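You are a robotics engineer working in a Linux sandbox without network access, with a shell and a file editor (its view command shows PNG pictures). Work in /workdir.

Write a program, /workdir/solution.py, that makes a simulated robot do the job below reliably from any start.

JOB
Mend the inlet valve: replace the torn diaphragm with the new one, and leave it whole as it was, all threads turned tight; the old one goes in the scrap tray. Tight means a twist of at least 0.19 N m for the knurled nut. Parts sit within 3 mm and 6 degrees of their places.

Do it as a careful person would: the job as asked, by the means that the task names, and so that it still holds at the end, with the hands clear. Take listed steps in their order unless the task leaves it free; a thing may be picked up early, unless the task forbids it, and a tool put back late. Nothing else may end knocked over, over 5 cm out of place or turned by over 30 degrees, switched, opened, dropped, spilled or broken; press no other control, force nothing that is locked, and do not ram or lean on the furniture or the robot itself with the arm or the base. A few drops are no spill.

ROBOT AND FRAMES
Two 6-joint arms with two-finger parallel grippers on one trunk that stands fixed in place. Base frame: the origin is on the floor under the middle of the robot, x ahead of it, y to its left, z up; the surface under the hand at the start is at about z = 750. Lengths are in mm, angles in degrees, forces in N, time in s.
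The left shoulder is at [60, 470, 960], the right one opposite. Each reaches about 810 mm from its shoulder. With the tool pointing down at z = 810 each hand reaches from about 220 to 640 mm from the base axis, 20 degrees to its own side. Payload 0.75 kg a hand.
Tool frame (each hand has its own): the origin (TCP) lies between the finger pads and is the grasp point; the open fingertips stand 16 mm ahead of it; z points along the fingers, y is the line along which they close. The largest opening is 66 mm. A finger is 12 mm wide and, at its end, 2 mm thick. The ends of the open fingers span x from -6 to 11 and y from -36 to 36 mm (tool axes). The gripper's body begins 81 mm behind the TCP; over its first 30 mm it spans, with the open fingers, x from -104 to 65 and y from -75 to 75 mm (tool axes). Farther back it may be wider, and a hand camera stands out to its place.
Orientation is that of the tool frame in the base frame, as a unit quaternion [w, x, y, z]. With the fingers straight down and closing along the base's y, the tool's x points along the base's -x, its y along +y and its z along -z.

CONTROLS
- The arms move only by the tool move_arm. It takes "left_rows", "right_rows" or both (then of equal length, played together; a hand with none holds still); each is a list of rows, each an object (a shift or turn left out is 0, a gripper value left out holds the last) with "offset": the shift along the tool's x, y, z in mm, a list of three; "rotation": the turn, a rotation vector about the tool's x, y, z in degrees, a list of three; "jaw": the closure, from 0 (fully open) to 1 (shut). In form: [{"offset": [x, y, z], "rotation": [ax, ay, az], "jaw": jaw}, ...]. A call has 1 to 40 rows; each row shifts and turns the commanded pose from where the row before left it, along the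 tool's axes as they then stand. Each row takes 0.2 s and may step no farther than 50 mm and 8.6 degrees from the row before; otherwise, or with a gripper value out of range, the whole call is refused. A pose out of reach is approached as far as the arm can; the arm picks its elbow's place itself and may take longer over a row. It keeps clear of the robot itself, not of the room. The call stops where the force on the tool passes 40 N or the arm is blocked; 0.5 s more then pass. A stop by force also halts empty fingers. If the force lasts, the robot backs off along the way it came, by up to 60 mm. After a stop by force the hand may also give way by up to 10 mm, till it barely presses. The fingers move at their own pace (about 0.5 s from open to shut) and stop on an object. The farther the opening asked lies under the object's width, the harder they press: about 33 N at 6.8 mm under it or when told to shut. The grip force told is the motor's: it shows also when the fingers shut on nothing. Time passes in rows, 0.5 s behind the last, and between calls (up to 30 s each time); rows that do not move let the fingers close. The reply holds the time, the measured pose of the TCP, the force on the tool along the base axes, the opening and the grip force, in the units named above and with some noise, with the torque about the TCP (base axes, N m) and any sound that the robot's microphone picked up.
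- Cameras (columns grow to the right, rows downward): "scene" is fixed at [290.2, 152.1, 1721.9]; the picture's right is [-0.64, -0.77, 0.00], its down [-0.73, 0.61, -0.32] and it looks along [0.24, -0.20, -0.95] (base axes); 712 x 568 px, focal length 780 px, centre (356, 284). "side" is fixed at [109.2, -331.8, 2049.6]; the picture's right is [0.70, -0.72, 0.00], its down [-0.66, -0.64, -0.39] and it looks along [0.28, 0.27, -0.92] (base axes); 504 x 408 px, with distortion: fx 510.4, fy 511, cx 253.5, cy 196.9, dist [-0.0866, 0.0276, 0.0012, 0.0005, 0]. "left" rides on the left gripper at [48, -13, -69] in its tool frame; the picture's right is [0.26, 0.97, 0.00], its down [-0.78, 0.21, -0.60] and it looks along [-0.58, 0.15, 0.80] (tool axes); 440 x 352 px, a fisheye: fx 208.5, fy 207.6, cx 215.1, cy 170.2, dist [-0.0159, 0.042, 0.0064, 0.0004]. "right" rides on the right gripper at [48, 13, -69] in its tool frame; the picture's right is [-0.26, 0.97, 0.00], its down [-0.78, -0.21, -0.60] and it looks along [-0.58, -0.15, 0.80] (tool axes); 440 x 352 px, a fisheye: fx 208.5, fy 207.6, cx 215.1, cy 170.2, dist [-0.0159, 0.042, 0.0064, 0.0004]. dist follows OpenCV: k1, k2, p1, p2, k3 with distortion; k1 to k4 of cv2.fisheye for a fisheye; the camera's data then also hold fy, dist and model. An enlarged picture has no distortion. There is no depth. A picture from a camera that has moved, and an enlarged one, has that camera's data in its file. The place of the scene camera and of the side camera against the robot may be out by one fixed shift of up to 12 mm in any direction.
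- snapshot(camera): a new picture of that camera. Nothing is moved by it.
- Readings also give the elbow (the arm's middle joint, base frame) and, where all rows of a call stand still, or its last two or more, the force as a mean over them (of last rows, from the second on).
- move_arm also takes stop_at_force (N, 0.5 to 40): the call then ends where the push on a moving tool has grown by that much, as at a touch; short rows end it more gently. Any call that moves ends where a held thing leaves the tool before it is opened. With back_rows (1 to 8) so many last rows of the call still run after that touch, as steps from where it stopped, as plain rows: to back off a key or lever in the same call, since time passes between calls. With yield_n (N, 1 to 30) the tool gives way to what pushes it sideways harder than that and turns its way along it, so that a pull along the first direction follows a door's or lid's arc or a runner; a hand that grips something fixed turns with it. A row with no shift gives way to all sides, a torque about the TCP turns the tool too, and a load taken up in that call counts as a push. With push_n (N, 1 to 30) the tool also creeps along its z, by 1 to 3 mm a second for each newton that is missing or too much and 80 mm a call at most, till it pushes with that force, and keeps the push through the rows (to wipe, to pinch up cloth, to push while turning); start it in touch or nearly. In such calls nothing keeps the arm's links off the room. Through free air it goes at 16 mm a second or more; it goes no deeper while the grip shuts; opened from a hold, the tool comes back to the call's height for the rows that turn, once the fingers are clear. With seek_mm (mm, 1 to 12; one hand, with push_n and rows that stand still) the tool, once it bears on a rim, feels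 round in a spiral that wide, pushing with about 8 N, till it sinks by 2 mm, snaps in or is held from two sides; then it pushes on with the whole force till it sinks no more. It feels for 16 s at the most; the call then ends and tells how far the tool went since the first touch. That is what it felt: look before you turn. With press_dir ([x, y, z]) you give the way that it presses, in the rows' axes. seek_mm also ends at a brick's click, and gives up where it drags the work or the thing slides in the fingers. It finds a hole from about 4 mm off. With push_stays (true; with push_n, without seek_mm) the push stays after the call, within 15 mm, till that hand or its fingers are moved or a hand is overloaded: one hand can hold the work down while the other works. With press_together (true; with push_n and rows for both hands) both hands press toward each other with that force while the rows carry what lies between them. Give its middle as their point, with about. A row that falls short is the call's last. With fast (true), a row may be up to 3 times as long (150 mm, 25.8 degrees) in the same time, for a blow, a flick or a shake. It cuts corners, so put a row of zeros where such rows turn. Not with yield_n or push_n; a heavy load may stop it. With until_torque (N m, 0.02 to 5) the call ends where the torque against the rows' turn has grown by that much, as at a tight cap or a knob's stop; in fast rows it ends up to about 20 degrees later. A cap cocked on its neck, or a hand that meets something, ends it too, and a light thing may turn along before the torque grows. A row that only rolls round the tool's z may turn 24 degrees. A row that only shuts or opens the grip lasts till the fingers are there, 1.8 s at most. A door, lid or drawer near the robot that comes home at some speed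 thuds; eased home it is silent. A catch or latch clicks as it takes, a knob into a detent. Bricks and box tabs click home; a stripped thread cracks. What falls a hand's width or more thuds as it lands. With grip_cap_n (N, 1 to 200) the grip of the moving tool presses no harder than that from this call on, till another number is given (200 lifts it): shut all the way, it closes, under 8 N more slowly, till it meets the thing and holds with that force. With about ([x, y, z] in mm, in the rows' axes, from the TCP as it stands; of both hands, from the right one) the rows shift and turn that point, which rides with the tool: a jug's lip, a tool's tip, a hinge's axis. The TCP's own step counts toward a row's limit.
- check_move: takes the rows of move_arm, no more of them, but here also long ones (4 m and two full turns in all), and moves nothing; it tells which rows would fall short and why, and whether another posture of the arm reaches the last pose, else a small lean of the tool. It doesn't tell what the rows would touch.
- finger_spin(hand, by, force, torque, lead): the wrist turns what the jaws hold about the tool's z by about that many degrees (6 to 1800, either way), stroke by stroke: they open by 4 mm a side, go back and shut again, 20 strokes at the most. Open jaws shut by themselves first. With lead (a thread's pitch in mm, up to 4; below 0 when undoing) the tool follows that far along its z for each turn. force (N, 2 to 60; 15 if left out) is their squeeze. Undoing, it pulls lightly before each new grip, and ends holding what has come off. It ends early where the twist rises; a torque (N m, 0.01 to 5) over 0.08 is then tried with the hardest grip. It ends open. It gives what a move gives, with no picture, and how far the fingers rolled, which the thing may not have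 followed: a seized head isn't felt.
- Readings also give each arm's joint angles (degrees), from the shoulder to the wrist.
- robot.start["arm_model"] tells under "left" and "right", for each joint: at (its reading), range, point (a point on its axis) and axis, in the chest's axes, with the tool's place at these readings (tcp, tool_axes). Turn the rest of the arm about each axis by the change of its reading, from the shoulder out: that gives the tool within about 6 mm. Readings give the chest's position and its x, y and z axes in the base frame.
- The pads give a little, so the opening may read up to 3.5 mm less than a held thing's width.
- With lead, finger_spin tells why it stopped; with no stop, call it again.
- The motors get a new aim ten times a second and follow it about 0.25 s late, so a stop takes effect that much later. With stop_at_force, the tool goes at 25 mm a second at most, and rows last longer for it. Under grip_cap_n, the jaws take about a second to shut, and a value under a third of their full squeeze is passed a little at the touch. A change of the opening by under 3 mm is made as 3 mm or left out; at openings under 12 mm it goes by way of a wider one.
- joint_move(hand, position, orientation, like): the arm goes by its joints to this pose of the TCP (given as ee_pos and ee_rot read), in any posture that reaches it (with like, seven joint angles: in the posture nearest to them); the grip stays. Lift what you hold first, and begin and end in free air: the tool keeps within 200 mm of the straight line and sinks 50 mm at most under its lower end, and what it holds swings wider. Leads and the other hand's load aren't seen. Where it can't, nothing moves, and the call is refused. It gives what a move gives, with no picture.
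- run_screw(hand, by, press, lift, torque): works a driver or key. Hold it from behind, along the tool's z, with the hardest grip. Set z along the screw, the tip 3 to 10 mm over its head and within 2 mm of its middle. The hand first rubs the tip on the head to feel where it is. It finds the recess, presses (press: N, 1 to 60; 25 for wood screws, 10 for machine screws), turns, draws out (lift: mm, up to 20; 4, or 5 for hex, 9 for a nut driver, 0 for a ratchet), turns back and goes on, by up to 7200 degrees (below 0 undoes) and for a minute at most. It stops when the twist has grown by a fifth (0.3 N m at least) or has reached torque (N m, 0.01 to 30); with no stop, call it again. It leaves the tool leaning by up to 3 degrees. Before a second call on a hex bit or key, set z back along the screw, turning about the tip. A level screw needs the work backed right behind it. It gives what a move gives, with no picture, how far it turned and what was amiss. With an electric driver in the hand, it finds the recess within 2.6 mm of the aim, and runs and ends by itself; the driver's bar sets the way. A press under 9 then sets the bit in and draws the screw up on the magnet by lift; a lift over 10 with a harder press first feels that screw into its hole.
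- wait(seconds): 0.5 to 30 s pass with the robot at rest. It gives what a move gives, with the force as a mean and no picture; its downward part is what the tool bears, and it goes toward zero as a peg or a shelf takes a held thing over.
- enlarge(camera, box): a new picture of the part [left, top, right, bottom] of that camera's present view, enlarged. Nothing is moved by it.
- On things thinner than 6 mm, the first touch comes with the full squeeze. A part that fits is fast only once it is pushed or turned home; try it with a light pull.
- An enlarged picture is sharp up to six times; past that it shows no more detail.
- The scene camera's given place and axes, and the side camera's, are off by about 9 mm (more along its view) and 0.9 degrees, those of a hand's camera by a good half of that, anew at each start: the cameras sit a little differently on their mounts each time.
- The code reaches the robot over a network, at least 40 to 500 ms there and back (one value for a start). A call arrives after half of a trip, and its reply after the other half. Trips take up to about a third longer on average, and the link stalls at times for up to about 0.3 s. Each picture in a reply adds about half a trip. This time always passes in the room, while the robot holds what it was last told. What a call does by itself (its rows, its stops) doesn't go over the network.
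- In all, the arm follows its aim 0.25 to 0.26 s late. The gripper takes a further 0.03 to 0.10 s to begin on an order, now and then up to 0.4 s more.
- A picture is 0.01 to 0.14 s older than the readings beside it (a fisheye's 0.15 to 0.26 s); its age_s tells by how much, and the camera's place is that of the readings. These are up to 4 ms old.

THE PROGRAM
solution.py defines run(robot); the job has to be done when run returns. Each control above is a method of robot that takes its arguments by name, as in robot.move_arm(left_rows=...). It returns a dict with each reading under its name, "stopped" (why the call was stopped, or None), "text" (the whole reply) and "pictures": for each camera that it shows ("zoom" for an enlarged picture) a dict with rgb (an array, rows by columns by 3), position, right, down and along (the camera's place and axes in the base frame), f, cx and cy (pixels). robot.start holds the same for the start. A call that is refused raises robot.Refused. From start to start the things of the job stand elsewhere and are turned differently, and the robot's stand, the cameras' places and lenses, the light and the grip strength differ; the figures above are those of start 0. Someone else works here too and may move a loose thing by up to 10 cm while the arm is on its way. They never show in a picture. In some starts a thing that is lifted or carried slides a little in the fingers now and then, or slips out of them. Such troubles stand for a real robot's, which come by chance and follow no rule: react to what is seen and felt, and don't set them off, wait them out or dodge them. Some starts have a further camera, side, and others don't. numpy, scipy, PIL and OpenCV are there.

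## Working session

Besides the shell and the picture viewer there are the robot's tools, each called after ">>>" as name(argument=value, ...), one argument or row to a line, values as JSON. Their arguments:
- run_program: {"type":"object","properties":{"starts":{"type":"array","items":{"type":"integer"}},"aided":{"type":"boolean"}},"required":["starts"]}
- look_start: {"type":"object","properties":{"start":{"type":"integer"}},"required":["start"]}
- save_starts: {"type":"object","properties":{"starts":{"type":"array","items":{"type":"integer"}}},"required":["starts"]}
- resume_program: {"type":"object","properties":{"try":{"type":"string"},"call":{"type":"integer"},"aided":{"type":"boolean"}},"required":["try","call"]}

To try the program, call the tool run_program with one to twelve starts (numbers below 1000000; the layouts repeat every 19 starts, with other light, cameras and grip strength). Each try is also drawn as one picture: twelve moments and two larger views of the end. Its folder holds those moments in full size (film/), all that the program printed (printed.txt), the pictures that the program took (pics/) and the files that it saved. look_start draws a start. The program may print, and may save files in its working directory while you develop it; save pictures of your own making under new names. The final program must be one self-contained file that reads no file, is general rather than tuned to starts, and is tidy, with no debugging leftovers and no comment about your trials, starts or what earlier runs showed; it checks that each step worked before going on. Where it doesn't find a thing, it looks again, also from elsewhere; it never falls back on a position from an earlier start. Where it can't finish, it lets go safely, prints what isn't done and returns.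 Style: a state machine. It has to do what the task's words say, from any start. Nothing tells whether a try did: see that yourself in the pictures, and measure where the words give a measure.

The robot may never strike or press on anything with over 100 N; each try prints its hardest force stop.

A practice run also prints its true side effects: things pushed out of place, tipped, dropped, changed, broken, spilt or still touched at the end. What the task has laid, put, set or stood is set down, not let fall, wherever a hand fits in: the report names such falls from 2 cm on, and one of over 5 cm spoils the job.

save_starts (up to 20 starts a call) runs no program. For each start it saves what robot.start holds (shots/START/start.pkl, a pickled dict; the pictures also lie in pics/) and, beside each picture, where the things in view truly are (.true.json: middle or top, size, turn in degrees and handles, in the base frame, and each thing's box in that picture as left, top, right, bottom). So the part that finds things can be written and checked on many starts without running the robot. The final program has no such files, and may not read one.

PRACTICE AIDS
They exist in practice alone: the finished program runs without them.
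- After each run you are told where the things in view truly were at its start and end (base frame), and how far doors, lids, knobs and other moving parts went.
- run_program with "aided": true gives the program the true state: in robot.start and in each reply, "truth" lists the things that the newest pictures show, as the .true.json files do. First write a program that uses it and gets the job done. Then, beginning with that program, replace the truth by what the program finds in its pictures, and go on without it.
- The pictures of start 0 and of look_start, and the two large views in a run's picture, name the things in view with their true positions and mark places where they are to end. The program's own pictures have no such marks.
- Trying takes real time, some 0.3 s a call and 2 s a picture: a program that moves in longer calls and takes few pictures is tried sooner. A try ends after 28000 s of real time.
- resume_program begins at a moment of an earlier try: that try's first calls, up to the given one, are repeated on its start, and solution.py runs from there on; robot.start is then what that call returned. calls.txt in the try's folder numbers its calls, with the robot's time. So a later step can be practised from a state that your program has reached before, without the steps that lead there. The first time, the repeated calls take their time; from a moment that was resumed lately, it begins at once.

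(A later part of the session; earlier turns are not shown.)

View /tmp/o.png

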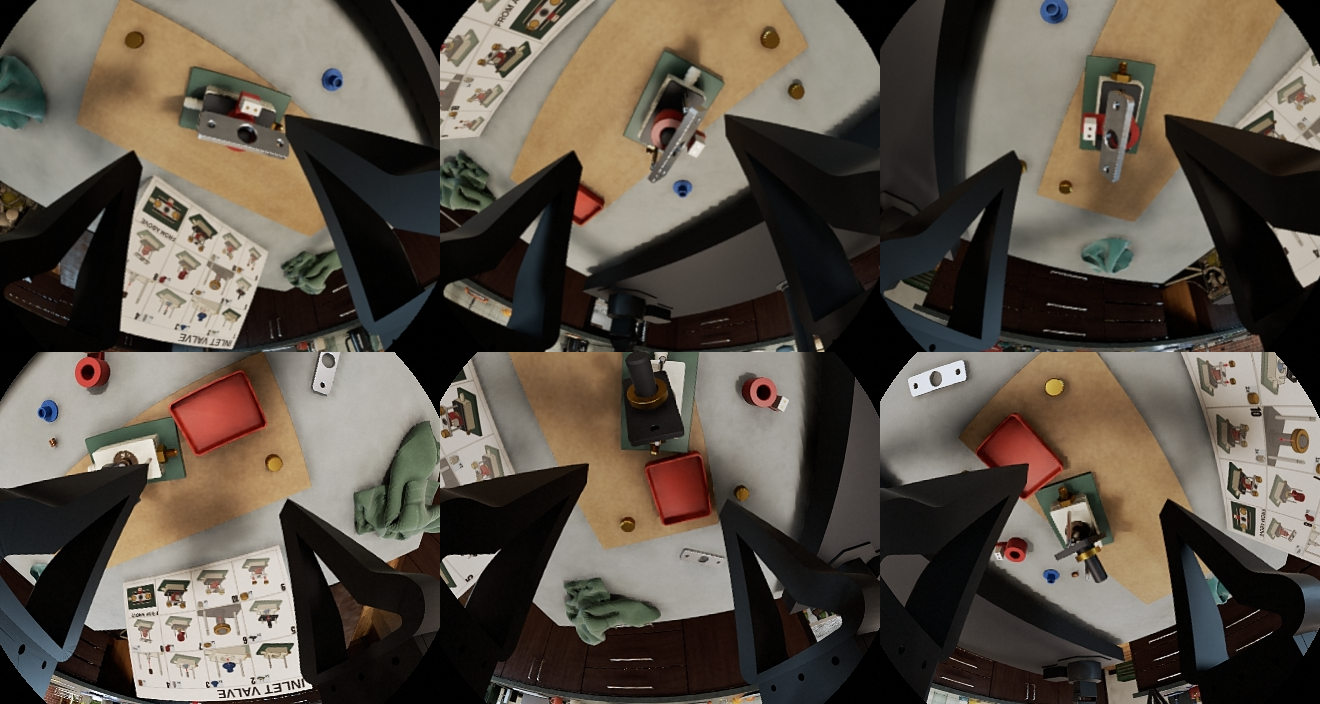

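```bash
cd /workdir && sed -n 1,37p src/i_bench.py; sed -n 58,165p src/i_bench.py; sed -n 272,380p src/i_bench.py
```

```text
# ---------------------------------------------------------------- what lies where

class Part:
    """A loose thing. It rides on its host (the survey's valve, an arm's camera, another part or None) at local."""

    def __init__(self, name, solids, seat=None, entry=0.0, grasp=0.0, opening=0, width=0.0,
                 yaws=None, squeeze=200, thread=0.0, tilts=()):
        self.name, self.solids = name, solids
        self.seat = seat                            # its pose on what it belongs on
        self.entry = entry                          # how high over its seat it meets its guides
        self.grasp = grasp                          # the TCP's height over its foot
        self.opening, self.width = opening, width   # the jaws' opening before and in the grip
        self.yaws = yaws                            # the hand's turns on it in degrees; None for a round part
        self.squeeze = squeeze                      # the cap on the grip's force
        self.thread = thread                        # how high over its seat it comes off its thread
        self.holders = []                           # the hosts on which it has a seat
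        self.host, self.local = None, np.eye(4)
        self.origin = None                          # its host and its pose on that before it was lifted or lost
        self.lost, self.losses = True, 0
        self.seated = True                          # only then does it count as a piece of its host's model
        self.radius = radius_of(solids)
        self.middle = (corners_of(solids).min(0) + corners_of(solids).max(0)) / 2
        self.size = np.linalg.norm(corners_of(solids) - self.middle, axis=1).max()
        self.swing = 180 if solids is COIL else 90 if yaws else 0   # the turns that tell its poses apart
        rests = [resting(solids, np.radians(tilt)) for tilt in ((0, 0), *tilts)]
        self.rests = [shift(*-apply(rest, self.middle)[:2]) @ rest for rest in rests]   # upright, and toppled by its tilts

    def own_doubt(self, pose, doubt):
        """A covariance of the part's pose, brought from base axes about its middle into its own frame."""
        pivot = adjoint(inv(pose) @ shift(*apply(pose, self.middle)))
        return pivot @ doubt @ pivot.T

    def sits_on(self, host):
        return self.host is host and self.seated

class Guess:
    """A way in which a lost part may lie, and how that has fared in the views so far."""

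    def __init__(self, part, pile, pose, doubt, credit=0):
        self.part, self.pile = part, pile     # its solids with what may still ride on it, and the rider that would be missing
        self.pose, self.doubt = pose, part.own_doubt(pose, doubt)
        self.credit = credit                  # its merit before any view
        self.tests, self.sightings = {}, {}   # by view: its fit, and whether the part's ends look swapped in it

    @property
    def merit(self):
        return self.credit + sum(fit.count - fit.missed for fit in self.tests.values())

    @property
    def trust(self):
        """The share of the outline that was found in the two best views."""
        return sum(sorted(self.tests[view].share for view in self.sightings)[-2:]) / 2

    def test(self, view, camera, scenery):
        solids = self.pile[0]
        fit = fit_model(view, solids, inv(camera) @ self.pose, self.doubt, scenery)
        if not self.sightings:
            fit = max(fit, fit_model(view, solids, fit.pose, self.doubt / 2, scenery), key=lambda f: f.count)
        self.tests[view] = fit
        if fit.share > 0.45 and fit.count > (12 if fit.share > 0.7 else 25):
            self.sightings[view] = ends_swapped(view, fit.pose) if solids is NUT else 0
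            tilt = to_vector(inv(self.pose) @ camera @ fit.pose)[3:]
            clearest = fit.share >= max(self.tests[other].share for other in self.sightings)
            if clearest or tilt @ np.linalg.solve(self.doubt[3:, 3:], tilt) < 9:   # a poorer view doesn't overrule a better one
                self.pose = camera @ fit.pose
                self.doubt = np.linalg.inv(fit.info / 4 + np.linalg.inv(self.doubt)) + spread(1.5, 1.5, 1.5, 2, 2, 2)

    def refined(self, sights):
        """This guess, or one that leans away from it and fits the views clearly better."""
        middle, best = shift(*apply(self.pose, self.part.middle)), self
        for way in np.arange(0, 360, 60) * DEG:
            pose = middle @ turn(0.4 * np.cos(way), 0.4 * np.sin(way)) @ inv(middle) @ self.pose
            guess = Guess(self.part, self.pile, pose, spread(2, 2, 3, 8, 8, 6), self.credit)
            for sight in sights + sights:
                guess.test(*sight)
            best = guess if guess.merit > max(best.merit, self.merit + 60) else best
        return best


class Bench:
    """The valve, its parts and the things round it, and the looks that keep their poses up to date."""

    def __init__(self, survey):
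        self.survey = survey
        self.board = None
        self.tray = Part('scrap tray', TRAY, yaws=(0, 180))
        self.nuts = [Part('knurled nut', NUT, shift(x, 0, 102.3), 11.7, 20.2, 38, 23.8, thread=THREAD, tilts=[(0, 90)])
                     for x in (-STUD, STUD)]
        self.yoke = Part('yoke', YOKE, shift(z=94.5), 19.5, 18.4, 46, 28.8, (0, 180))
        self.coil = Part('coil', COIL, shift(z=65), 39, 31, 54, 40, (45, 135), tilts=[(20, 88), (20, -88), (0, 180)])
        self.bonnet = Part('bonnet', BONNET, shift(z=42), 72, 53, 36, 19, (0, 180), tilts=[(105, 0), (0, 125)])
        self.ring = Part('spacer ring', RING, shift(z=14), 48, 18.4, 52, 37, tilts=[(0, 90)])
        self.spring = Part('spring', SPRING, shift(z=26.5), 7, 19, 26, 10.9, tilts=[(0, 90)])
        self.plunger = Part('plunger', PLUNGER, shift(z=13.6), 8, 27, 26, 10.4, tilts=[(0, 90)])
        self.old, self.new = (Part(name, diaphragm_solids(stuff), shift(z=30.4), 10.4, 28, 30, 16, squeeze=16, tilts=[(0, 119)])
                              for name, stuff in (('torn diaphragm', 'brown'), ('new diaphragm', 'blue')))
        self.upper = self.nuts + [self.yoke, self.coil, self.bonnet]
        self.stack = [self.new, self.bonnet, self.ring, self.coil, self.yoke]   # in the order in which they go on
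        self.parts = [self.ring, self.spring, self.plunger, self.old, self.new] + self.upper + [self.tray]   # riders first
        for part in self.upper + [self.old, self.new]:
            part.holders = [survey]
        self.plunger.holders, self.spring.holders, self.ring.holders = [self.old, self.new], [self.plunger], [self.bonnet]
        for part in self.upper + [self.ring, self.spring, self.plunger, self.old]:
            part.host, part.local, part.lost = part.holders[0], part.seat, False

    @property
    def level(self):
        """The height of the board's top."""
        return self.survey.valve[2, 3]

    def frame(self, host):
        if host is None:
            return np.eye(4)
        if isinstance(host, Part):
            return self.pose(host)
        return host.camera if isinstance(host, Arm) else host.valve

    def pose(self, part):
        return self.frame(part.host) @ part.local

    def hand_over(self, part, host, pose=None):
        part.host, part.local = host, inv(self.frame(host)) @ (self.pose(part) if pose is None else pose)

    def held_by(self, arm):
        return next((part for part in self.parts if part.host is arm), None)

    def bearer(self, host):
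        """What bears a pile of parts in the end: the survey's valve, an arm or None."""
        return self.bearer(host.host) if isinstance(host, Part) else host

    def lying(self):
        """The known things that lie about on the board and the table."""
        return [part for part in self.parts if part.host is None and not part.lost]

    def missing(self, host):
        return isinstance(host, Part) and (host.lost or self.missing(host.host))

    def body(self):
        """The bare valve. While the bonnet is off, its recess shows the colour of the diaphragm in it."""
        inside = [part for part in (self.old, self.new) if part.host is self.survey and self.bonnet.host is not self.survey]
        return BODY + [disc(part.solids[0].stuff, 19.55, 40.8) for part in inside]

    def model(self, thing):
                break
        return best if best.share > 0.6 else None

    # ---- lost parts

    def lose(self, part):
        if not part.lost and not isinstance(part.host, Arm):
            part.origin = part.host, part.local
        self.hand_over(part, None)
        part.lost, part.losses, part.seated = True, part.losses + 1, False

    def seats_near(self, part, place, reach=30):
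        seats = [self.frame(host) @ part.seat for host in part.holders if not self.missing(host)]
        return [seat for seat in seats if apart(seat[:3, 3], place) < reach]

    def has_room(self, part, pose):
        """Whether a part can have a pose: in the guides of a seat, or else without sticking in anything."""
        corners = apply(pose, corners_of(part.solids))
        gaps = [solid.gaps(apply(inv(at), corners)).min()
                for solids, at in self.standing() for solid in solids if solid.stuff not in GROUNDS]
        return bool(self.seats_near(part, pose[:3, 3], 8)) or (min(gaps) > -4.5 and not self.sunk(part, pose))

    def matches(self, snapshot, part, rest, place, reach):
        """The scores and poses of what looks like a part in one of its rests, level with a place and within reach of it."""
        swing = part.swing if abs(rest[2, 2]) > 0.99 else 180
        models = [[solid.moved(rest) for solid in solids] for solids, _ in self.piles(part)[:2]]
        return [(score, pose @ rest) for solids in models
                for score, pose in snapshot.likely_poses(solids, shift(*place), reach, swing, 3)]

    def suspects(self, snapshot, part, rest, place, reach):
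        """The scores and places of those matches that no known thing of the same stuff accounts for."""
        eye = snapshot.camera[:3, 3]
        for score, pose in self.matches(snapshot, part, rest, np.r_[place[:2], self.level], reach):
            ray = apply(pose, part.middle) - eye
            (height,), (stuff,) = self.meets(eye, [ray])
            if STUFF_NAMES[stuff] != part.solids[0].stuff:
                yield score, eye + ray * (1 + (height - self.level) / ray[2])

    def piles(self, part):
        """The models of a part alone and with more and more of what rode on it, each with the first rider that it lacks."""
        rider = next((other for other in self.parts if other.host is part), None)
        piles = [(part.solids, rider)]
        for solids, gone in self.piles(rider) if rider else []:
            piles.append((part.solids + [solid.moved(rider.local) for solid in solids], gone))
        return piles

    def guesses(self, snapshot, part, place):
        """The ways in which a part may lie near a place: as the picture suggests, or in the guides of a seat."""
        levels = {max(round(self.support(place) - self.level), 0), 0}
        matches = [match for rest in part.rests for level in levels
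                   for match in self.matches(snapshot, part, rest, np.r_[place[:2], self.level + level - 3], 40)]
        starts = [(pose, spread(4, 4, 5, 7, 7, 7)) for _, pose in sorted(matches, key=lambda match: -match[0])[:8]]
        for seat in self.seats_near(part, place):
            seat = seat @ turn(z=yaw_of(inv(seat) @ part.local))
            starts += [(shift(z=height) @ seat, spread(1.5, 1.5, 3, 4, 4, 6), 35) for height in np.linspace(0, part.entry, 3)]
        return [Guess(part, pile, *start) for start in starts for pile in self.piles(part)]

    def accept(self, guess):
        """Note where a lost part has been found, and on what."""
        part, pose, gone = guess.part, guess.pose, guess.pile[1]
        if sum(guess.sightings.values()) > 0:
            pose = pose @ shift(*2 * part.middle) @ DOWN
        if part.swing == 90 and abs(yaw_of(inv(part.local) @ pose)) > np.pi / 2:
            pose = pose @ turn(z=np.pi)
        part.local, part.lost = pose, False
        for host in part.holders:
            miss = inv(self.frame(host) @ part.seat) @ pose
            if np.hypot(*miss[:2, 3]) < 5 and -5 < miss[2, 3] < part.entry - 2 and lean_of(miss) < 20 * DEG:
                self.hand_over(part, host)
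                part.judge_seat()
        if part is self.old and outside(self.tray.local, TRAY_HALF, apply(pose, part.middle)) < -15:
            self.hand_over(part, self.tray)
        if gone:
            self.lose(gone)
```

```bash
cd /workdir && wc -l src/*.py && cat src/l_job.py
```

```text
    92 src/a_head.py
   108 src/b_solid.py
    56 src/c_models.py
   200 src/d_vision.py
   144 src/e_eyes.py
    58 src/f_chain.py
   270 src/g_arm.py
    95 src/h_survey.py
   345 src/i_bench.py
   144 src/j_ground.py
   615 src/k_hand.py
   386 src/l_job.py
  2513 total


# ---------------------------------------------------------------- the job

OVERVIEWS = [(450, 260), (330, 330), (330, 110)]   # where each hand, on its own side, looks down on the table
TRIES = 7   # how often a state is taken up again
# Where the job can still go on after a state is given up.
CARRY_ON = {'line_up_coil': 'tighten', 'tighten': 'scrap_old', 'scrap_old': 'put_back', 'put_back': 'inspect'}


class Job:
    """The state machine. Each state is a method that gives the next one's name, and can be taken up again."""

    def __init__(self, robot):
        arms = [Arm(robot, side) for side in ('right', 'left')]
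        self.setbacks = (Trouble, robot.Refused, ValueError, cv2.error)
        self.cameras = [Eye(robot, name) for name in ('scene', 'side') if name in robot.start['pictures']]
        self.survey = Survey(arms)
        self.bench = Bench(self.survey)
        self.hands = [Hand(arm, self.bench) for arm in arms]
        self.worker, self.helper = self.hands
        self.active = self.worker
        self.ground = None
        self.home, self.station = None, None   # where the valve stood, and where it is worked on
        self.fitted, self.twists = [], {}
        self.state, self.interrupted, self.failures = 'find_valve', None, {}

    def use(self, hand):
        """Give one hand the room over the table."""
        for other in self.hands:
            if other is not hand:
                other.park()
        self.active = hand
        return hand

    def choose_worker(self):
        self.worker, self.helper = sorted(self.hands, key=lambda hand: farther_stud(self.survey.valve, hand.arm))

    def nearest(self, place):
        return self.use(min(self.hands, key=lambda hand: apart(hand.arm.chain.shoulder, place) - 60 * (hand is self.active)))

    # ---- states

    def find_valve(self):
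        for hand in self.hands:
            hand.park()
        around = shift(480, 0, TABLE_TOP + BOARD_THICKNESS)
        for eye in self.cameras + self.hands:
            if isinstance(eye, Hand):
                self.use(eye).go(upright(360, 150 * eye.arm.sign, 1050) @ DOWN)
                eye = eye.arm
            fit = self.bench.search_valve(eye, around, 330, 180)
            if fit:
                pose = eye.camera @ fit.pose
                self.survey.place_valve(upright(*pose[:2, 3], around[2, 3], yaw_of(pose)), spread(60, 60, 2, 0.1, 0.1, 10))
                self.choose_worker()
                return 'look_round'
        raise Trouble('the valve is not to be found')

    def look_round(self):
        for hand in (self.worker, self.helper):
            self.use(hand).find_valve(180)
            hand.calibrate()
        return 'plan'

    def plan(self):
        bench = self.bench
        snapshots = self.overview()
        self.choose_worker()
        bench.board = find_board(snapshots, self.survey.valve)
        self.ground = Ground(bench, snapshots)
        for part in (bench.tray, bench.new):
            if part.lost and not self.locate(part, self.leads(part, snapshots, bench.board[:3, 3], 420, 4)):
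                raise Trouble(f'the {part.name} is not to be found')
        self.home = self.survey.valve
        self.station = self.ground.slide_for(self.worker.arm)
        return 'bring_near'

    def bring_near(self):
        self.bring(self.bench.new, self.worker, self.station)
        self.reach_valve()
        bench = self.bench
        for part in [bench.old, bench.yoke, bench.bonnet, bench.coil] + bench.nuts:
            self.spot_for(part, part is bench.old and self.worker.arm.name == 'right')
        return 'take_off_nuts'

    def take_off_nuts(self):
        for nut in self.bench.nuts:
            if nut.host is self.survey:
                self.reach_valve()
                self.use(self.worker).unscrew(nut)
            self.lay_aside(nut)
        return 'strip'

    def strip(self):
        for part in (self.bench.yoke, self.bench.coil, self.bench.bonnet):
            self.lay_aside(part)
        return 'check_spring'

    def check_spring(self):
        """The spring can come up caught in the bonnet's tube. It then drops out under the bonnet, or else goes back with it."""
        bench, spring, bonnet = self.bench, self.bench.spring, self.bench.bonnet
        if spring.host is bench.plunger and not self.use(self.worker).sees_spring():
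            spring.host, spring.local = bonnet, np.eye(4)
        if spring.host is bonnet and self.failures.get(self.state, 0) < 3:
            bench.lose(spring)
            self.ground.spots[spring] = spring.local
            self.use(self.worker).pick(bonnet)
            self.worker.set_down(bonnet, self.spot_for(bonnet))
            raise Trouble('the spring is not on the plunger')
        return 'move_plunger'

    def move_plunger(self):
        hand, plunger, spring, new = self.worker, self.bench.plunger, self.bench.spring, self.bench.new
        if spring.host is hand.arm:
            hand.fit_in(spring, plunger, 0)
        if plunger.host is hand.arm and new.host is None and not hand.has_at_hand(new):
            hand.set_down(plunger, self.spot_for(plunger))
        if plunger.host is not hand.arm and not plunger.sits_on(new):
            self.use(hand).face(self.bench.pose(new)[:3, 3], 0, 0, 0, 170)
            hand.look_at(new, 4.0)
            for part in (new, plunger):
                self.bring(part, hand)
            self.reach_valve()
            self.use(hand).pick(plunger)
            hand.check_plunger()
        self.use(hand).fit_in(plunger, new, 5)
        if spring.host is not self.bench.bonnet:
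            self.bring(spring, hand)
            self.use(hand).fit_in(spring, plunger, 0)
        return 'take_out_old'

    def take_out_old(self):
        bench = self.bench
        if self.tray_spot(self.worker) is None:
            self.lay_aside(bench.old, shared=True)
        else:
            self.scrap(self.worker)
        return 'build_up'

    def build_up(self):
        bench = self.bench
        if not bench.plunger.sits_on(bench.new) or not (bench.spring.sits_on(bench.plunger) or bench.spring.host is bench.bonnet):
            return 'move_plunger'
        for part in bench.stack:
            if part not in self.fitted:
                self.bring(part, self.worker)
                self.reach_valve()
                self.use(self.worker).fit_in(part, part.holders[0], 5 if part is bench.new else 3.5)
                self.fitted.append(part)
        return 'run_nuts_down'

    def run_nuts_down(self):
        for nut, height in zip(self.bench.nuts, (0.2, 0.7)):
            if nut.host is not self.survey:
                self.bring(nut, self.worker)
                self.reach_valve()
                self.use(self.worker).start_nut(nut)
            self.reach_valve()
            self.worker.run_down(nut, height)
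        return 'line_up_coil'

    def line_up_coil(self):
        self.reach_valve()
        for allowed in (2.5, 3, 3.5, 4):
            if self.use(self.worker).coil_turn() < allowed * DEG:
                return 'tighten'
            self.worker.straighten_coil()
        raise Trouble('the coil does not come into line')

    def tighten(self):
        """The yoke is a see-saw, so the nuts are tightened in turn."""
        first, second = self.bench.nuts
        self.reach_valve()
        self.worker.twist(second, SNUG)
        for nut in (first, second, first):
            self.twists[nut] = self.worker.twist(nut, TIGHT)
        return 'scrap_old'

    def scrap_old(self):
        if self.bench.old.host is not self.bench.tray:
            hand = next((hand for hand in (self.helper, self.worker) if self.tray_spot(hand) is not None), None)
            if hand is None:
                raise Trouble('no hand reaches the scrap tray', self.bench.tray)
            self.scrap(hand)
        return 'put_back'

    def put_back(self):
        shoulder = self.worker.arm.chain.shoulder
        if abs(apart(self.survey.valve[:3, 3], shoulder) - apart(self.home[:3, 3], shoulder)) > 25:
            self.use(self.worker).drag(self.home)
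        return 'inspect'

    def inspect(self):
        hand = self.use(self.worker)
        for roll in (0, 60, -60):
            hand.face(apply(self.survey.valve, [0, 0, 80]), 0, 0, roll, 200)
            hand.look_at(self.survey, 1.0)
            if all((hand.nut_height(nut) or 0) < 3.5 for nut in self.bench.nuts):
                return 'done'
        raise Trouble('a nut stands high over its seat')

    # ---- steps that several states share

    def spot_for(self, part, shared=False):
        arms = [self.worker.arm] + ([self.helper.arm] if shared else [])
        return self.ground.reserve(part, arms, [self.station, self.survey.valve])

    def lay_aside(self, part, shared=False):
        if part.host is None:
            self.bring(part, self.worker)
        else:
            self.reach_valve()
            self.use(self.worker).pick(part)
            self.worker.set_down(part, self.spot_for(part, shared))

    def bring(self, part, hand, valve=None):
        """See to it that a part that lies about stands upright and at hand; the other arm passes it on if need be."""
        if part.host is not None or hand.has_at_hand(part, valve):
            return
        for _ in range(4):
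            pinches = {other: other.best_pinch(part) for other in self.hands}
            mover = min(self.hands, key=lambda other: pinches[other][0] + 1.5 * (other is not hand))
            if pinches[mover][1] is None:
                raise Trouble(f'no hand gets at the {part.name}', part)
            spot = self.ground.reserve(part, {hand.arm, mover.arm}, [self.station, self.survey.valve])
            self.use(mover).pick(part, pinches[mover][1])
            mover.set_down(part, spot)
            if lean_of(part.local) < 20 * DEG:
                return
        raise Trouble(f'the {part.name} does not come upright')

    def reach_valve(self):
        """Slide the valve to where the working arm gets straight down on both nuts, unless it is there."""
        hand = self.worker
        for _ in range(3):
            self.station = self.ground.slide_for(hand.arm)
            if apart(self.station[:3, 3], self.survey.valve[:3, 3]) < 8 + 3 * self.failures.get(self.state, 0):
                return
            part = self.bench.held_by(hand.arm)
            if part:
                hand.set_down(part, self.spot_for(part))
            self.use(hand).drag(self.station)

    def tray_spot(self, hand):
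        """A place in the tray, in its frame, that a hand gets straight down on; None where there is none."""
        bench = self.bench
        choices = [(min(hand.effort(levelled(bench.tray.local @ spot) @ hand.grasp_on(bench.old, yaw)) for yaw in ANY_TURN)
                    + abs(spot[0, 3]) / 30, spot) for spot in (shift(x, 0, 4) for x in (0, -20, 20))]
        cost, spot = min(choices, key=lambda choice: choice[0])
        return spot if np.isfinite(cost) else None

    def scrap(self, hand):
        old, tray = self.bench.old, self.bench.tray
        if old.host is not tray:
            self.bring(old, hand)
            self.use(hand).pick(old)
            hand.set_down(old, self.tray_spot(hand), tray)

    def overview(self):
        """Pictures of the whole table, taken by both hands."""
        snapshots = []
        for hand in sorted(self.hands, key=lambda hand: hand is not self.active):
            for x, y in OVERVIEWS:
                self.use(hand).go(upright(x, y * hand.arm.sign, self.bench.level + 290) @ DOWN)
                snapshots.append(hand.arm.snapshot())
        return snapshots

    def leads(self, part, snapshots, around, reach, count):
        """The places where some pictures show something like a lost part, the likeliest first."""
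        places = []
        for rests, most in ((part.rests[:1], count // 2), (part.rests, count)):
            suspects = [suspect for snapshot in snapshots for rest in rests
                        for suspect in self.bench.suspects(snapshot, part, rest, around, reach)]
            for _, place in sorted(suspects, key=lambda suspect: -suspect[0]):
                if len(places) < most and self.ground.is_open(place) and all(apart(place, other) > 30 for other in places):
                    places.append(place)
                    yield place

    def locate(self, part, places):
        """Examine places till a lost part shows beyond doubt, or else take the best guess. Tells whether there was one."""
        guesses = []
        for place in places:
            guess = self.nearest(place).examine(part, place)
            if guess:
                guesses.append(guess)
                if guess.trust > 0.7 and guess.merit > np.clip(5 * part.size, 70, 130):
                    break
        if guesses:
            self.bench.accept(max(guesses, key=lambda guess: guess.merit))
        return bool(guesses)

    # ---- when something goes wrong

    def withdraw(self, hand):
        """Take a hand off whatever it touches, unless it still holds its load."""
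        arm, part = hand.arm, self.bench.held_by(hand.arm)
        if part and hand.holds(part):
            return
        if part:
            self.bench.lose(part)
        arm.relax()
        arm.open_to(min(max(arm.opening + 12, 38), FULL_OPENING) if arm.opening > 20 else 26)
        arm.rise(arm.tool[2, 3] + 25, 6.0)

    def trail(self, part):
        """Where to seek a lost part: at its seat if it was there, then round its last place, then all over the table."""
        bench = self.bench
        place = np.r_[part.local[:2, 3], bench.support(part.local[:3, 3])]
        if bench.seats_near(part, place):
            yield place
        near = self.nearest(place).scan(place)
        yield from self.ground.strays(near, part)[:3]
        yield from self.leads(part, near, place, 220, 3)
        wide = self.overview()
        yield from self.ground.strays(near + wide, part)[:4]
        yield from self.leads(part, wide, bench.board[:3, 3], 420, 4)

    def recover(self):
        """The state after any trouble: get the hand clear and its view free, and find the valve and what is lost again."""
        bench, hand = self.bench, self.active
        self.withdraw(hand)
        if self.home is None:
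            return self.interrupted
        load = bench.held_by(hand.arm)
        slim = load in (bench.plunger, bench.spring) and hand is self.worker   # these stay in the hand if they are upright
        if load and not (slim and lean_of(hand.tool_for(load, DOWN)) < 6 * DEG):
            hand.set_down(load, self.spot_for(load, hand is self.helper))
        before = self.survey.valve
        hand.find_valve()
        if apart(before[:3, 3], self.survey.valve[:3, 3]) > 15:
            self.home = self.survey.valve @ inv(before) @ self.home
        for part in reversed(bench.parts):
            if part.lost and not self.locate(part, self.trail(part)):
                print(f'The {part.name} shows nowhere; it will be felt for where it came from.')
                (part.host, part.local), part.lost = part.origin, False
        return self.interrupted

    def step(self):
        try:
            self.state = getattr(self, self.state)()
        except self.setbacks as trouble:
            print(f'{self.state}: {trouble}')
            if getattr(trouble, 'part', None):
                self.bench.lose(trouble.part)
            if self.state != 'recover':
                self.interrupted, self.state = self.state, 'recover'
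            self.failures[self.interrupted] = self.failures.get(self.interrupted, 0) + 1
            if self.failures[self.interrupted] > TRIES:
                self.leave()
                self.state = CARRY_ON.get(self.interrupted, 'done')

    def report(self):
        bench = self.bench
        lacks = [f'the {part.name} is not fitted' for part in bench.stack if part not in self.fitted]
        if len(self.twists) < len(bench.nuts):
            lacks.append('the nuts are not tightened')
        if bench.old.host is not bench.tray:
            lacks.append('the torn diaphragm is not in the scrap tray')
        lacks += [f'{state} was given up' for state, count in self.failures.items() if count > TRIES]
        if lacks:
            print('Not done: ' + '; '.join(lacks) + '.')
        else:
            twists = ' and '.join(f'{twist:.2f}' for twist in self.twists.values())
            print(f'The valve is mended, its nuts took {twists} N m, and the torn diaphragm lies in the scrap tray.')

    def leave(self):
        """Set down what is still held, and take both hands clear."""
        for hand in sorted(self.hands, key=lambda hand: hand is not self.active):
            try:
                part = self.bench.held_by(hand.arm)
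                if part and hand.holds(part):
                    hand.set_down(part, self.ground.reserve(part, [hand.arm], [self.survey.valve]))
                elif hand.arm.tool[2, 3] < hand.cruising_height() - 20:
                    self.withdraw(hand)
                hand.park()
            except self.setbacks as trouble:
                print(f'Not done: the {hand.arm.name} hand is not clear: {trouble}')


def run(robot):
    job = Job(robot)
    while job.state != 'done':
        job.step()
    job.leave()
    job.report()
```

```bash
cd /workdir && cat src/i_bench.py
```

```text
# ---------------------------------------------------------------- what lies where

class Part:
    """A loose thing. It rides on its host (the survey's valve, an arm's camera, another part or None) at local."""

    def __init__(self, name, solids, seat=None, entry=0.0, grasp=0.0, opening=0, width=0.0,
                 yaws=None, squeeze=200, thread=0.0, tilts=()):
        self.name, self.solids = name, solids
        self.seat = seat                            # its pose on what it belongs on
        self.entry = entry                          # how high over its seat it meets its guides
        self.grasp = grasp                          # the TCP's height over its foot
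        self.opening, self.width = opening, width   # the jaws' opening before and in the grip
        self.yaws = yaws                            # the hand's turns on it in degrees; None for a round part
        self.squeeze = squeeze                      # the cap on the grip's force
        self.thread = thread                        # how high over its seat it comes off its thread
        self.holders = []                           # the hosts on which it has a seat
        self.host, self.local = None, np.eye(4)
        self.origin = None                          # its host and its pose on that before it was lifted or lost
        self.lost, self.losses = True, 0
        self.seated = True                          # only then does it count as a piece of its host's model
        self.radius = radius_of(solids)
        self.middle = (corners_of(solids).min(0) + corners_of(solids).max(0)) / 2
        self.size = np.linalg.norm(corners_of(solids) - self.middle, axis=1).max()
        self.swing = 180 if solids is COIL else 90 if yaws else 0   # the turns that tell its poses apart
        rests = [resting(solids, np.radians(tilt)) for tilt in ((0, 0), *tilts)]
        self.rests = [shift(*-apply(rest, self.middle)[:2]) @ rest for rest in rests]   # upright, and toppled by its tilts

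    def own_doubt(self, pose, doubt):
        """A covariance of the part's pose, brought from base axes about its middle into its own frame."""
        pivot = adjoint(inv(pose) @ shift(*apply(pose, self.middle)))
        return pivot @ doubt @ pivot.T

    def sits_on(self, host):
        return self.host is host and self.seated

    def judge_seat(self):
        """Whether it was seen in its seat or on its thread. If so it is taken to lie just there, as there is little play."""
        miss = inv(self.seat) @ self.local
        height = np.clip(miss[2, 3], 0, self.thread)
        self.seated = (np.hypot(*miss[:2, 3]) < 3.2 and abs(miss[2, 3] - height) < 2.6 and lean_of(miss) < 5.5 * DEG
                       and (not self.yaws or abs(yaw_of(miss)) < 4.5 * DEG))
        if self.seated:
            self.local = self.seat @ upright(0, 0, height, yaw_of(miss))
        return self.seated


def ends_swapped(view, pose):
    """A nut is bored from below only. Gives 1 where the end in view belies a pose, -1 where it agrees, 0 where none shows."""
    facing = unit(inv(pose @ shift(z=6.6))[:3, 3])[2]
    rings = corners_of([disc('any', radius, 13.25 * (facing > 0)) for radius in (2, 3, 4, 7)])
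    *inner, outer = log_colour(view.colours(view.project(apply(pose, rings)).reshape(4, -1, 2)))
    bored = np.mean(np.any((inner < outer.min(0) - 0.12) | (inner > outer.max(0) + 0.12), axis=2)) > 0.25
    return 0 if abs(facing) < 0.22 else 1 if bored == (facing > 0) else -1


class Guess:
    """A way in which a lost part may lie, and how that has fared in the views so far."""

    def __init__(self, part, pile, pose, doubt, credit=0):
        self.part, self.pile = part, pile     # its solids with what may still ride on it, and the rider that would be missing
        self.pose, self.doubt = pose, part.own_doubt(pose, doubt)
        self.credit = credit                  # its merit before any view
        self.tests, self.sightings = {}, {}   # by view: its fit, and whether the part's ends look swapped in it

    @property
    def merit(self):
        return self.credit + sum(fit.count - fit.missed for fit in self.tests.values())

    @property
    def trust(self):
        """The share of the outline that was found in the two best views."""
        return sum(sorted(self.tests[view].share for view in self.sightings)[-2:]) / 2

    def test(self, view, camera, scenery):
        solids = self.pile[0]
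        fit = fit_model(view, solids, inv(camera) @ self.pose, self.doubt, scenery)
        if not self.sightings:
            fit = max(fit, fit_model(view, solids, fit.pose, self.doubt / 2, scenery), key=lambda f: f.count)
        self.tests[view] = fit
        if fit.share > 0.45 and fit.count > (12 if fit.share > 0.7 else 25):
            self.sightings[view] = ends_swapped(view, fit.pose) if solids is NUT else 0
            tilt = to_vector(inv(self.pose) @ camera @ fit.pose)[3:]
            clearest = fit.share >= max(self.tests[other].share for other in self.sightings)
            if clearest or tilt @ np.linalg.solve(self.doubt[3:, 3:], tilt) < 9:   # a poorer view doesn't overrule a better one
                self.pose = camera @ fit.pose
                self.doubt = np.linalg.inv(fit.info / 4 + np.linalg.inv(self.doubt)) + spread(1.5, 1.5, 1.5, 2, 2, 2)

    def refined(self, sights):
        """This guess, or one that leans away from it and fits the views clearly better."""
        middle, best = shift(*apply(self.pose, self.part.middle)), self
        for way in np.arange(0, 360, 60) * DEG:
            pose = middle @ turn(0.4 * np.cos(way), 0.4 * np.sin(way)) @ inv(middle) @ self.pose
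            guess = Guess(self.part, self.pile, pose, spread(2, 2, 3, 8, 8, 6), self.credit)
            for sight in sights + sights:
                guess.test(*sight)
            best = guess if guess.merit > max(best.merit, self.merit + 60) else best
        return best


class Bench:
    """The valve, its parts and the things round it, and the looks that keep their poses up to date."""

    def __init__(self, survey):
        self.survey = survey
        self.board = None
        self.tray = Part('scrap tray', TRAY, yaws=(0, 180))
        self.nuts = [Part('knurled nut', NUT, shift(x, 0, 102.3), 11.7, 20.2, 38, 23.8, thread=THREAD, tilts=[(0, 90)])
                     for x in (-STUD, STUD)]
        self.yoke = Part('yoke', YOKE, shift(z=94.5), 19.5, 18.4, 46, 28.8, (0, 180))
        self.coil = Part('coil', COIL, shift(z=65), 39, 31, 54, 40, (45, 135), tilts=[(20, 88), (20, -88), (0, 180)])
        self.bonnet = Part('bonnet', BONNET, shift(z=42), 72, 53, 36, 19, (0, 180), tilts=[(105, 0), (0, 125)])
        self.ring = Part('spacer ring', RING, shift(z=14), 48, 18.4, 52, 37, tilts=[(0, 90)])
        self.spring = Part('spring', SPRING, shift(z=26.5), 7, 19, 26, 10.9, tilts=[(0, 90)])
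        self.plunger = Part('plunger', PLUNGER, shift(z=13.6), 8, 27, 26, 10.4, tilts=[(0, 90)])
        self.old, self.new = (Part(name, diaphragm_solids(stuff), shift(z=30.4), 10.4, 28, 30, 16, squeeze=16, tilts=[(0, 119)])
                              for name, stuff in (('torn diaphragm', 'brown'), ('new diaphragm', 'blue')))
        self.upper = self.nuts + [self.yoke, self.coil, self.bonnet]
        self.stack = [self.new, self.bonnet, self.ring, self.coil, self.yoke]   # in the order in which they go on
        self.parts = [self.ring, self.spring, self.plunger, self.old, self.new] + self.upper + [self.tray]   # riders first
        for part in self.upper + [self.old, self.new]:
            part.holders = [survey]
        self.plunger.holders, self.spring.holders, self.ring.holders = [self.old, self.new], [self.plunger], [self.bonnet]
        for part in self.upper + [self.ring, self.spring, self.plunger, self.old]:
            part.host, part.local, part.lost = part.holders[0], part.seat, False

    @property
    def level(self):
        """The height of the board's top."""
        return self.survey.valve[2, 3]

    def frame(self, host):
        if host is None:
            return np.eye(4)
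        if isinstance(host, Part):
            return self.pose(host)
        return host.camera if isinstance(host, Arm) else host.valve

    def pose(self, part):
        return self.frame(part.host) @ part.local

    def hand_over(self, part, host, pose=None):
        part.host, part.local = host, inv(self.frame(host)) @ (self.pose(part) if pose is None else pose)

    def held_by(self, arm):
        return next((part for part in self.parts if part.host is arm), None)

    def bearer(self, host):
        """What bears a pile of parts in the end: the survey's valve, an arm or None."""
        return self.bearer(host.host) if isinstance(host, Part) else host

    def lying(self):
        """The known things that lie about on the board and the table."""
        return [part for part in self.parts if part.host is None and not part.lost]

    def missing(self, host):
        return isinstance(host, Part) and (host.lost or self.missing(host.host))

    def body(self):
        """The bare valve. While the bonnet is off, its recess shows the colour of the diaphragm in it."""
        inside = [part for part in (self.old, self.new) if part.host is self.survey and self.bonnet.host is not self.survey]
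        return BODY + [disc(part.solids[0].stuff, 19.55, 40.8) for part in inside]

    def model(self, thing):
        """The solids of a part or of the valve with what rides on it, and the list of all that they stand for."""
        if thing is self.survey:
            solids, riders = self.body(), [part for part in self.upper if part.host is thing]
        else:
            solids, riders = thing.solids, [part for part in self.parts if part.host is thing and thing is not self.tray]
        members = [thing]
        for rider in (part for part in riders if part.seated):
            more, within = self.model(rider)
            solids = solids + [solid.moved(rider.local, fit=rider is not self.ring) for solid in more]   # the ring has much play
            members += within
        return solids, members

    def things(self, without=()):
        """All that is known but some things, as a scene."""
        valve = self.survey.valve
        things = [(STAND, np.eye(4)), (TABLE, shift(z=TABLE_TOP if valve is None else self.level - BOARD_THICKNESS))]
        if self.board is not None:
            things.append((BOARD, self.board))
        if valve is not None:
            things += [(TRAY_FLOOR if part is self.tray else part.solids, self.pose(part))
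                       for part in self.parts if not self.missing(part) and part not in without]
            things += [] if self.survey in without else [(self.body(), valve)]
        return things

    def scenery(self, eye, without=()):
        """The same as a camera is to see it."""
        return eye.own_parts() + [(solids, inv(eye.camera) @ pose) for solids, pose in self.things(without)]

    def standing(self):
        """The scene without what the hands carry."""
        return self.things([part for part in self.parts if isinstance(self.bearer(part), Arm)])

    def meets(self, start, rays):
        """The heights at which rays from a point meet what stands about, and the stuffs there."""
        rays = unit(np.array(rays))
        far, stuff = cast([(solids, shift(*-start) @ pose) for solids, pose in self.standing()], rays)
        return np.maximum(start[2] + far * rays[:, 2], self.level - BOARD_THICKNESS), stuff

    def support(self, place):
        """The height of what would bear a small thing at a place."""
        rays = [(x, y, -1000) for x in (-7, 0, 7) for y in (-7, 0, 7)]
        return np.median(self.meets(np.r_[place[:2], self.level + 1000], rays)[0])

    def sunk(self, part, pose):
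        """Whether a pose would put a part deep into the board or the table."""
        corners = apply(pose, corners_of(part.solids))
        return corners[:, 2].min() < floor_at(self, corners).min() - 11

    def fit(self, eye, thing, pose, doubt, new_view=True):
        """Fit a thing's model, from a pose with the covariance doubt, to an enlarged view."""
        solids, members = self.model(thing)
        in_camera = inv(eye.camera) @ pose
        if new_view:
            sway = 2.5 * np.sqrt(doubt[0, 0]) * eye.lens['f'] / np.linalg.norm(in_camera[:3, 3])
            eye.zoom(apply(pose, corners_of(solids)), 8 + min(sway, 30))
        others = self.scenery(eye, members)
        if thing is self.survey:
            unsure = [part for part in self.upper if part.lost and self.seats_near(part, part.local[:3, 3])]
            others += [(part.solids, in_camera @ part.seat) for part in unsure]   # they may still hide some of the valve
            others += [(BOARD, in_camera)] if self.board is None else []
        guess = in_camera if self.bearer(thing) is eye else inv(eye.camera) @ pose
        fit = fit_model(eye.view, solids, guess, doubt, others)
        for _ in range(2):
            if fit.share > 0.85 or doubt[0, 0] < 16:
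                break
            fit = max(fit, fit_model(eye.view, solids, fit.pose, doubt / 4, others), key=lambda f: f.share)
        return fit

    def see_valve(self, arm):
        """Fit the valve to a new picture. Tells whether it was found; glare may blot out much of it."""
        survey = self.survey
        survey.wander(arm)
        doubt = 1.5 * survey.doubt(survey.valve_slopes(arm)) + spread(0.7, 0.7, 0.7, 0.3, 0.3, 0.3)
        fit = self.fit(arm, survey, survey.valve, doubt)
        if fit.share < 0.7:
            fit = max(fit, self.fit(arm, survey, survey.valve, doubt + spread(6, 6, 0, 0, 0, 5), False), key=lambda f: f.share)
        miss = pose_gap(survey.valve, arm.camera @ fit.pose)
        expected = np.linalg.norm(miss[:3]) < 2.5 and np.linalg.norm(miss[3:]) < 1.5 * DEG
        if fit.share > (0.35 if expected else 0.6) and fit.count > (30 if expected else 50):
            survey.saw_valve(arm, fit)
            return True
        return False

    def see_part(self, eye, part, doubt, least=0.42, new_view=True):
        """Fit a part to a picture; doubt is the covariance of its present pose. Tells whether it was found."""
        fit = self.fit(eye, part, self.pose(part), doubt, new_view)
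        if fit.share > least and fit.count > 25 and not self.sunk(part, eye.camera @ fit.pose):
            self.hand_over(part, part.host, eye.camera @ fit.pose)
            return True
        return False

    def see_fingers(self, arm):
        """Tie the camera's mount to the fingers that it sees."""
        arm.zoom(apply(arm.tool, [[x, y * (arm.opening / 2 + 8), z] for x in (-15, 20) for y in (-1, 1) for z in (22, -15)]))
        doubt = 1.5 * self.survey.doubt(self.survey.mount_slopes(arm)) + spread(0.5, 0.5, 0.5, 0.2, 0.2, 0.2)
        fit = fit_model(arm.view, finger_solids(arm.opening, fit=True), inv(arm.mount), doubt, self.scenery(arm)[1:])
        if fit.share > 0.6:
            self.survey.saw_fingers(arm, fit)

    def search_valve(self, eye, around, reach, swing):
        """Search a camera's whole picture for the valve, within reach (mm) and swing (degrees) of the pose around."""
        best = Fit(np.eye(4))
        for number, (_, pose) in enumerate(eye.snapshot().likely_poses(self.model(self.survey)[0], around, reach, swing)):
            fit = self.fit(eye, self.survey, pose, spread(6, 6, 4, 2.5, 2.5, 7))
            best = fit if fit.share > best.share and fit.count > 100 else best
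            if best.share > 0.8 and (swing < 180 or number > 0):
                break
        return best if best.share > 0.6 else None

    # ---- lost parts

    def lose(self, part):
        if not part.lost and not isinstance(part.host, Arm):
            part.origin = part.host, part.local
        self.hand_over(part, None)
        part.lost, part.losses, part.seated = True, part.losses + 1, False

    def seats_near(self, part, place, reach=30):
        seats = [self.frame(host) @ part.seat for host in part.holders if not self.missing(host)]
        return [seat for seat in seats if apart(seat[:3, 3], place) < reach]

    def has_room(self, part, pose):
        """Whether a part can have a pose: in the guides of a seat, or else without sticking in anything."""
        corners = apply(pose, corners_of(part.solids))
        gaps = [solid.gaps(apply(inv(at), corners)).min()
                for solids, at in self.standing() for solid in solids if solid.stuff not in GROUNDS]
        return bool(self.seats_near(part, pose[:3, 3], 8)) or (min(gaps) > -4.5 and not self.sunk(part, pose))

    def matches(self, snapshot, part, rest, place, reach):
        """The scores and poses of what looks like a part in one of its rests, level with a place and within reach of it."""
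        swing = part.swing if abs(rest[2, 2]) > 0.99 else 180
        models = [[solid.moved(rest) for solid in solids] for solids, _ in self.piles(part)[:2]]
        return [(score, pose @ rest) for solids in models
                for score, pose in snapshot.likely_poses(solids, shift(*place), reach, swing, 3)]

    def suspects(self, snapshot, part, rest, place, reach):
        """The scores and places of those matches that no known thing of the same stuff accounts for."""
        eye = snapshot.camera[:3, 3]
        for score, pose in self.matches(snapshot, part, rest, np.r_[place[:2], self.level], reach):
            ray = apply(pose, part.middle) - eye
            (height,), (stuff,) = self.meets(eye, [ray])
            if STUFF_NAMES[stuff] != part.solids[0].stuff:
                yield score, eye + ray * (1 + (height - self.level) / ray[2])

    def piles(self, part):
        """The models of a part alone and with more and more of what rode on it, each with the first rider that it lacks."""
        rider = next((other for other in self.parts if other.host is part), None)
        piles = [(part.solids, rider)]
        for solids, gone in self.piles(rider) if rider else []:
            piles.append((part.solids + [solid.moved(rider.local) for solid in solids], gone))
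        return piles

    def guesses(self, snapshot, part, place):
        """The ways in which a part may lie near a place: as the picture suggests, or in the guides of a seat."""
        levels = {max(round(self.support(place) - self.level), 0), 0}
        matches = [match for rest in part.rests for level in levels
                   for match in self.matches(snapshot, part, rest, np.r_[place[:2], self.level + level - 3], 40)]
        starts = [(pose, spread(4, 4, 5, 7, 7, 7)) for _, pose in sorted(matches, key=lambda match: -match[0])[:8]]
        for seat in self.seats_near(part, place):
            seat = seat @ turn(z=yaw_of(inv(seat) @ part.local))
            starts += [(shift(z=height) @ seat, spread(1.5, 1.5, 3, 4, 4, 6), 35) for height in np.linspace(0, part.entry, 3)]
        return [Guess(part, pile, *start) for start in starts for pile in self.piles(part)]

    def accept(self, guess):
        """Note where a lost part has been found, and on what."""
        part, pose, gone = guess.part, guess.pose, guess.pile[1]
        if sum(guess.sightings.values()) > 0:
            pose = pose @ shift(*2 * part.middle) @ DOWN
        if part.swing == 90 and abs(yaw_of(inv(part.local) @ pose)) > np.pi / 2:
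            pose = pose @ turn(z=np.pi)
        part.local, part.lost = pose, False
        for host in part.holders:
            miss = inv(self.frame(host) @ part.seat) @ pose
            if np.hypot(*miss[:2, 3]) < 5 and -5 < miss[2, 3] < part.entry - 2 and lean_of(miss) < 20 * DEG:
                self.hand_over(part, host)
                part.judge_seat()
        if part is self.old and outside(self.tray.local, TRAY_HALF, apply(pose, part.middle)) < -15:
            self.hand_over(part, self.tray)
        if gone:
            self.lose(gone)
```

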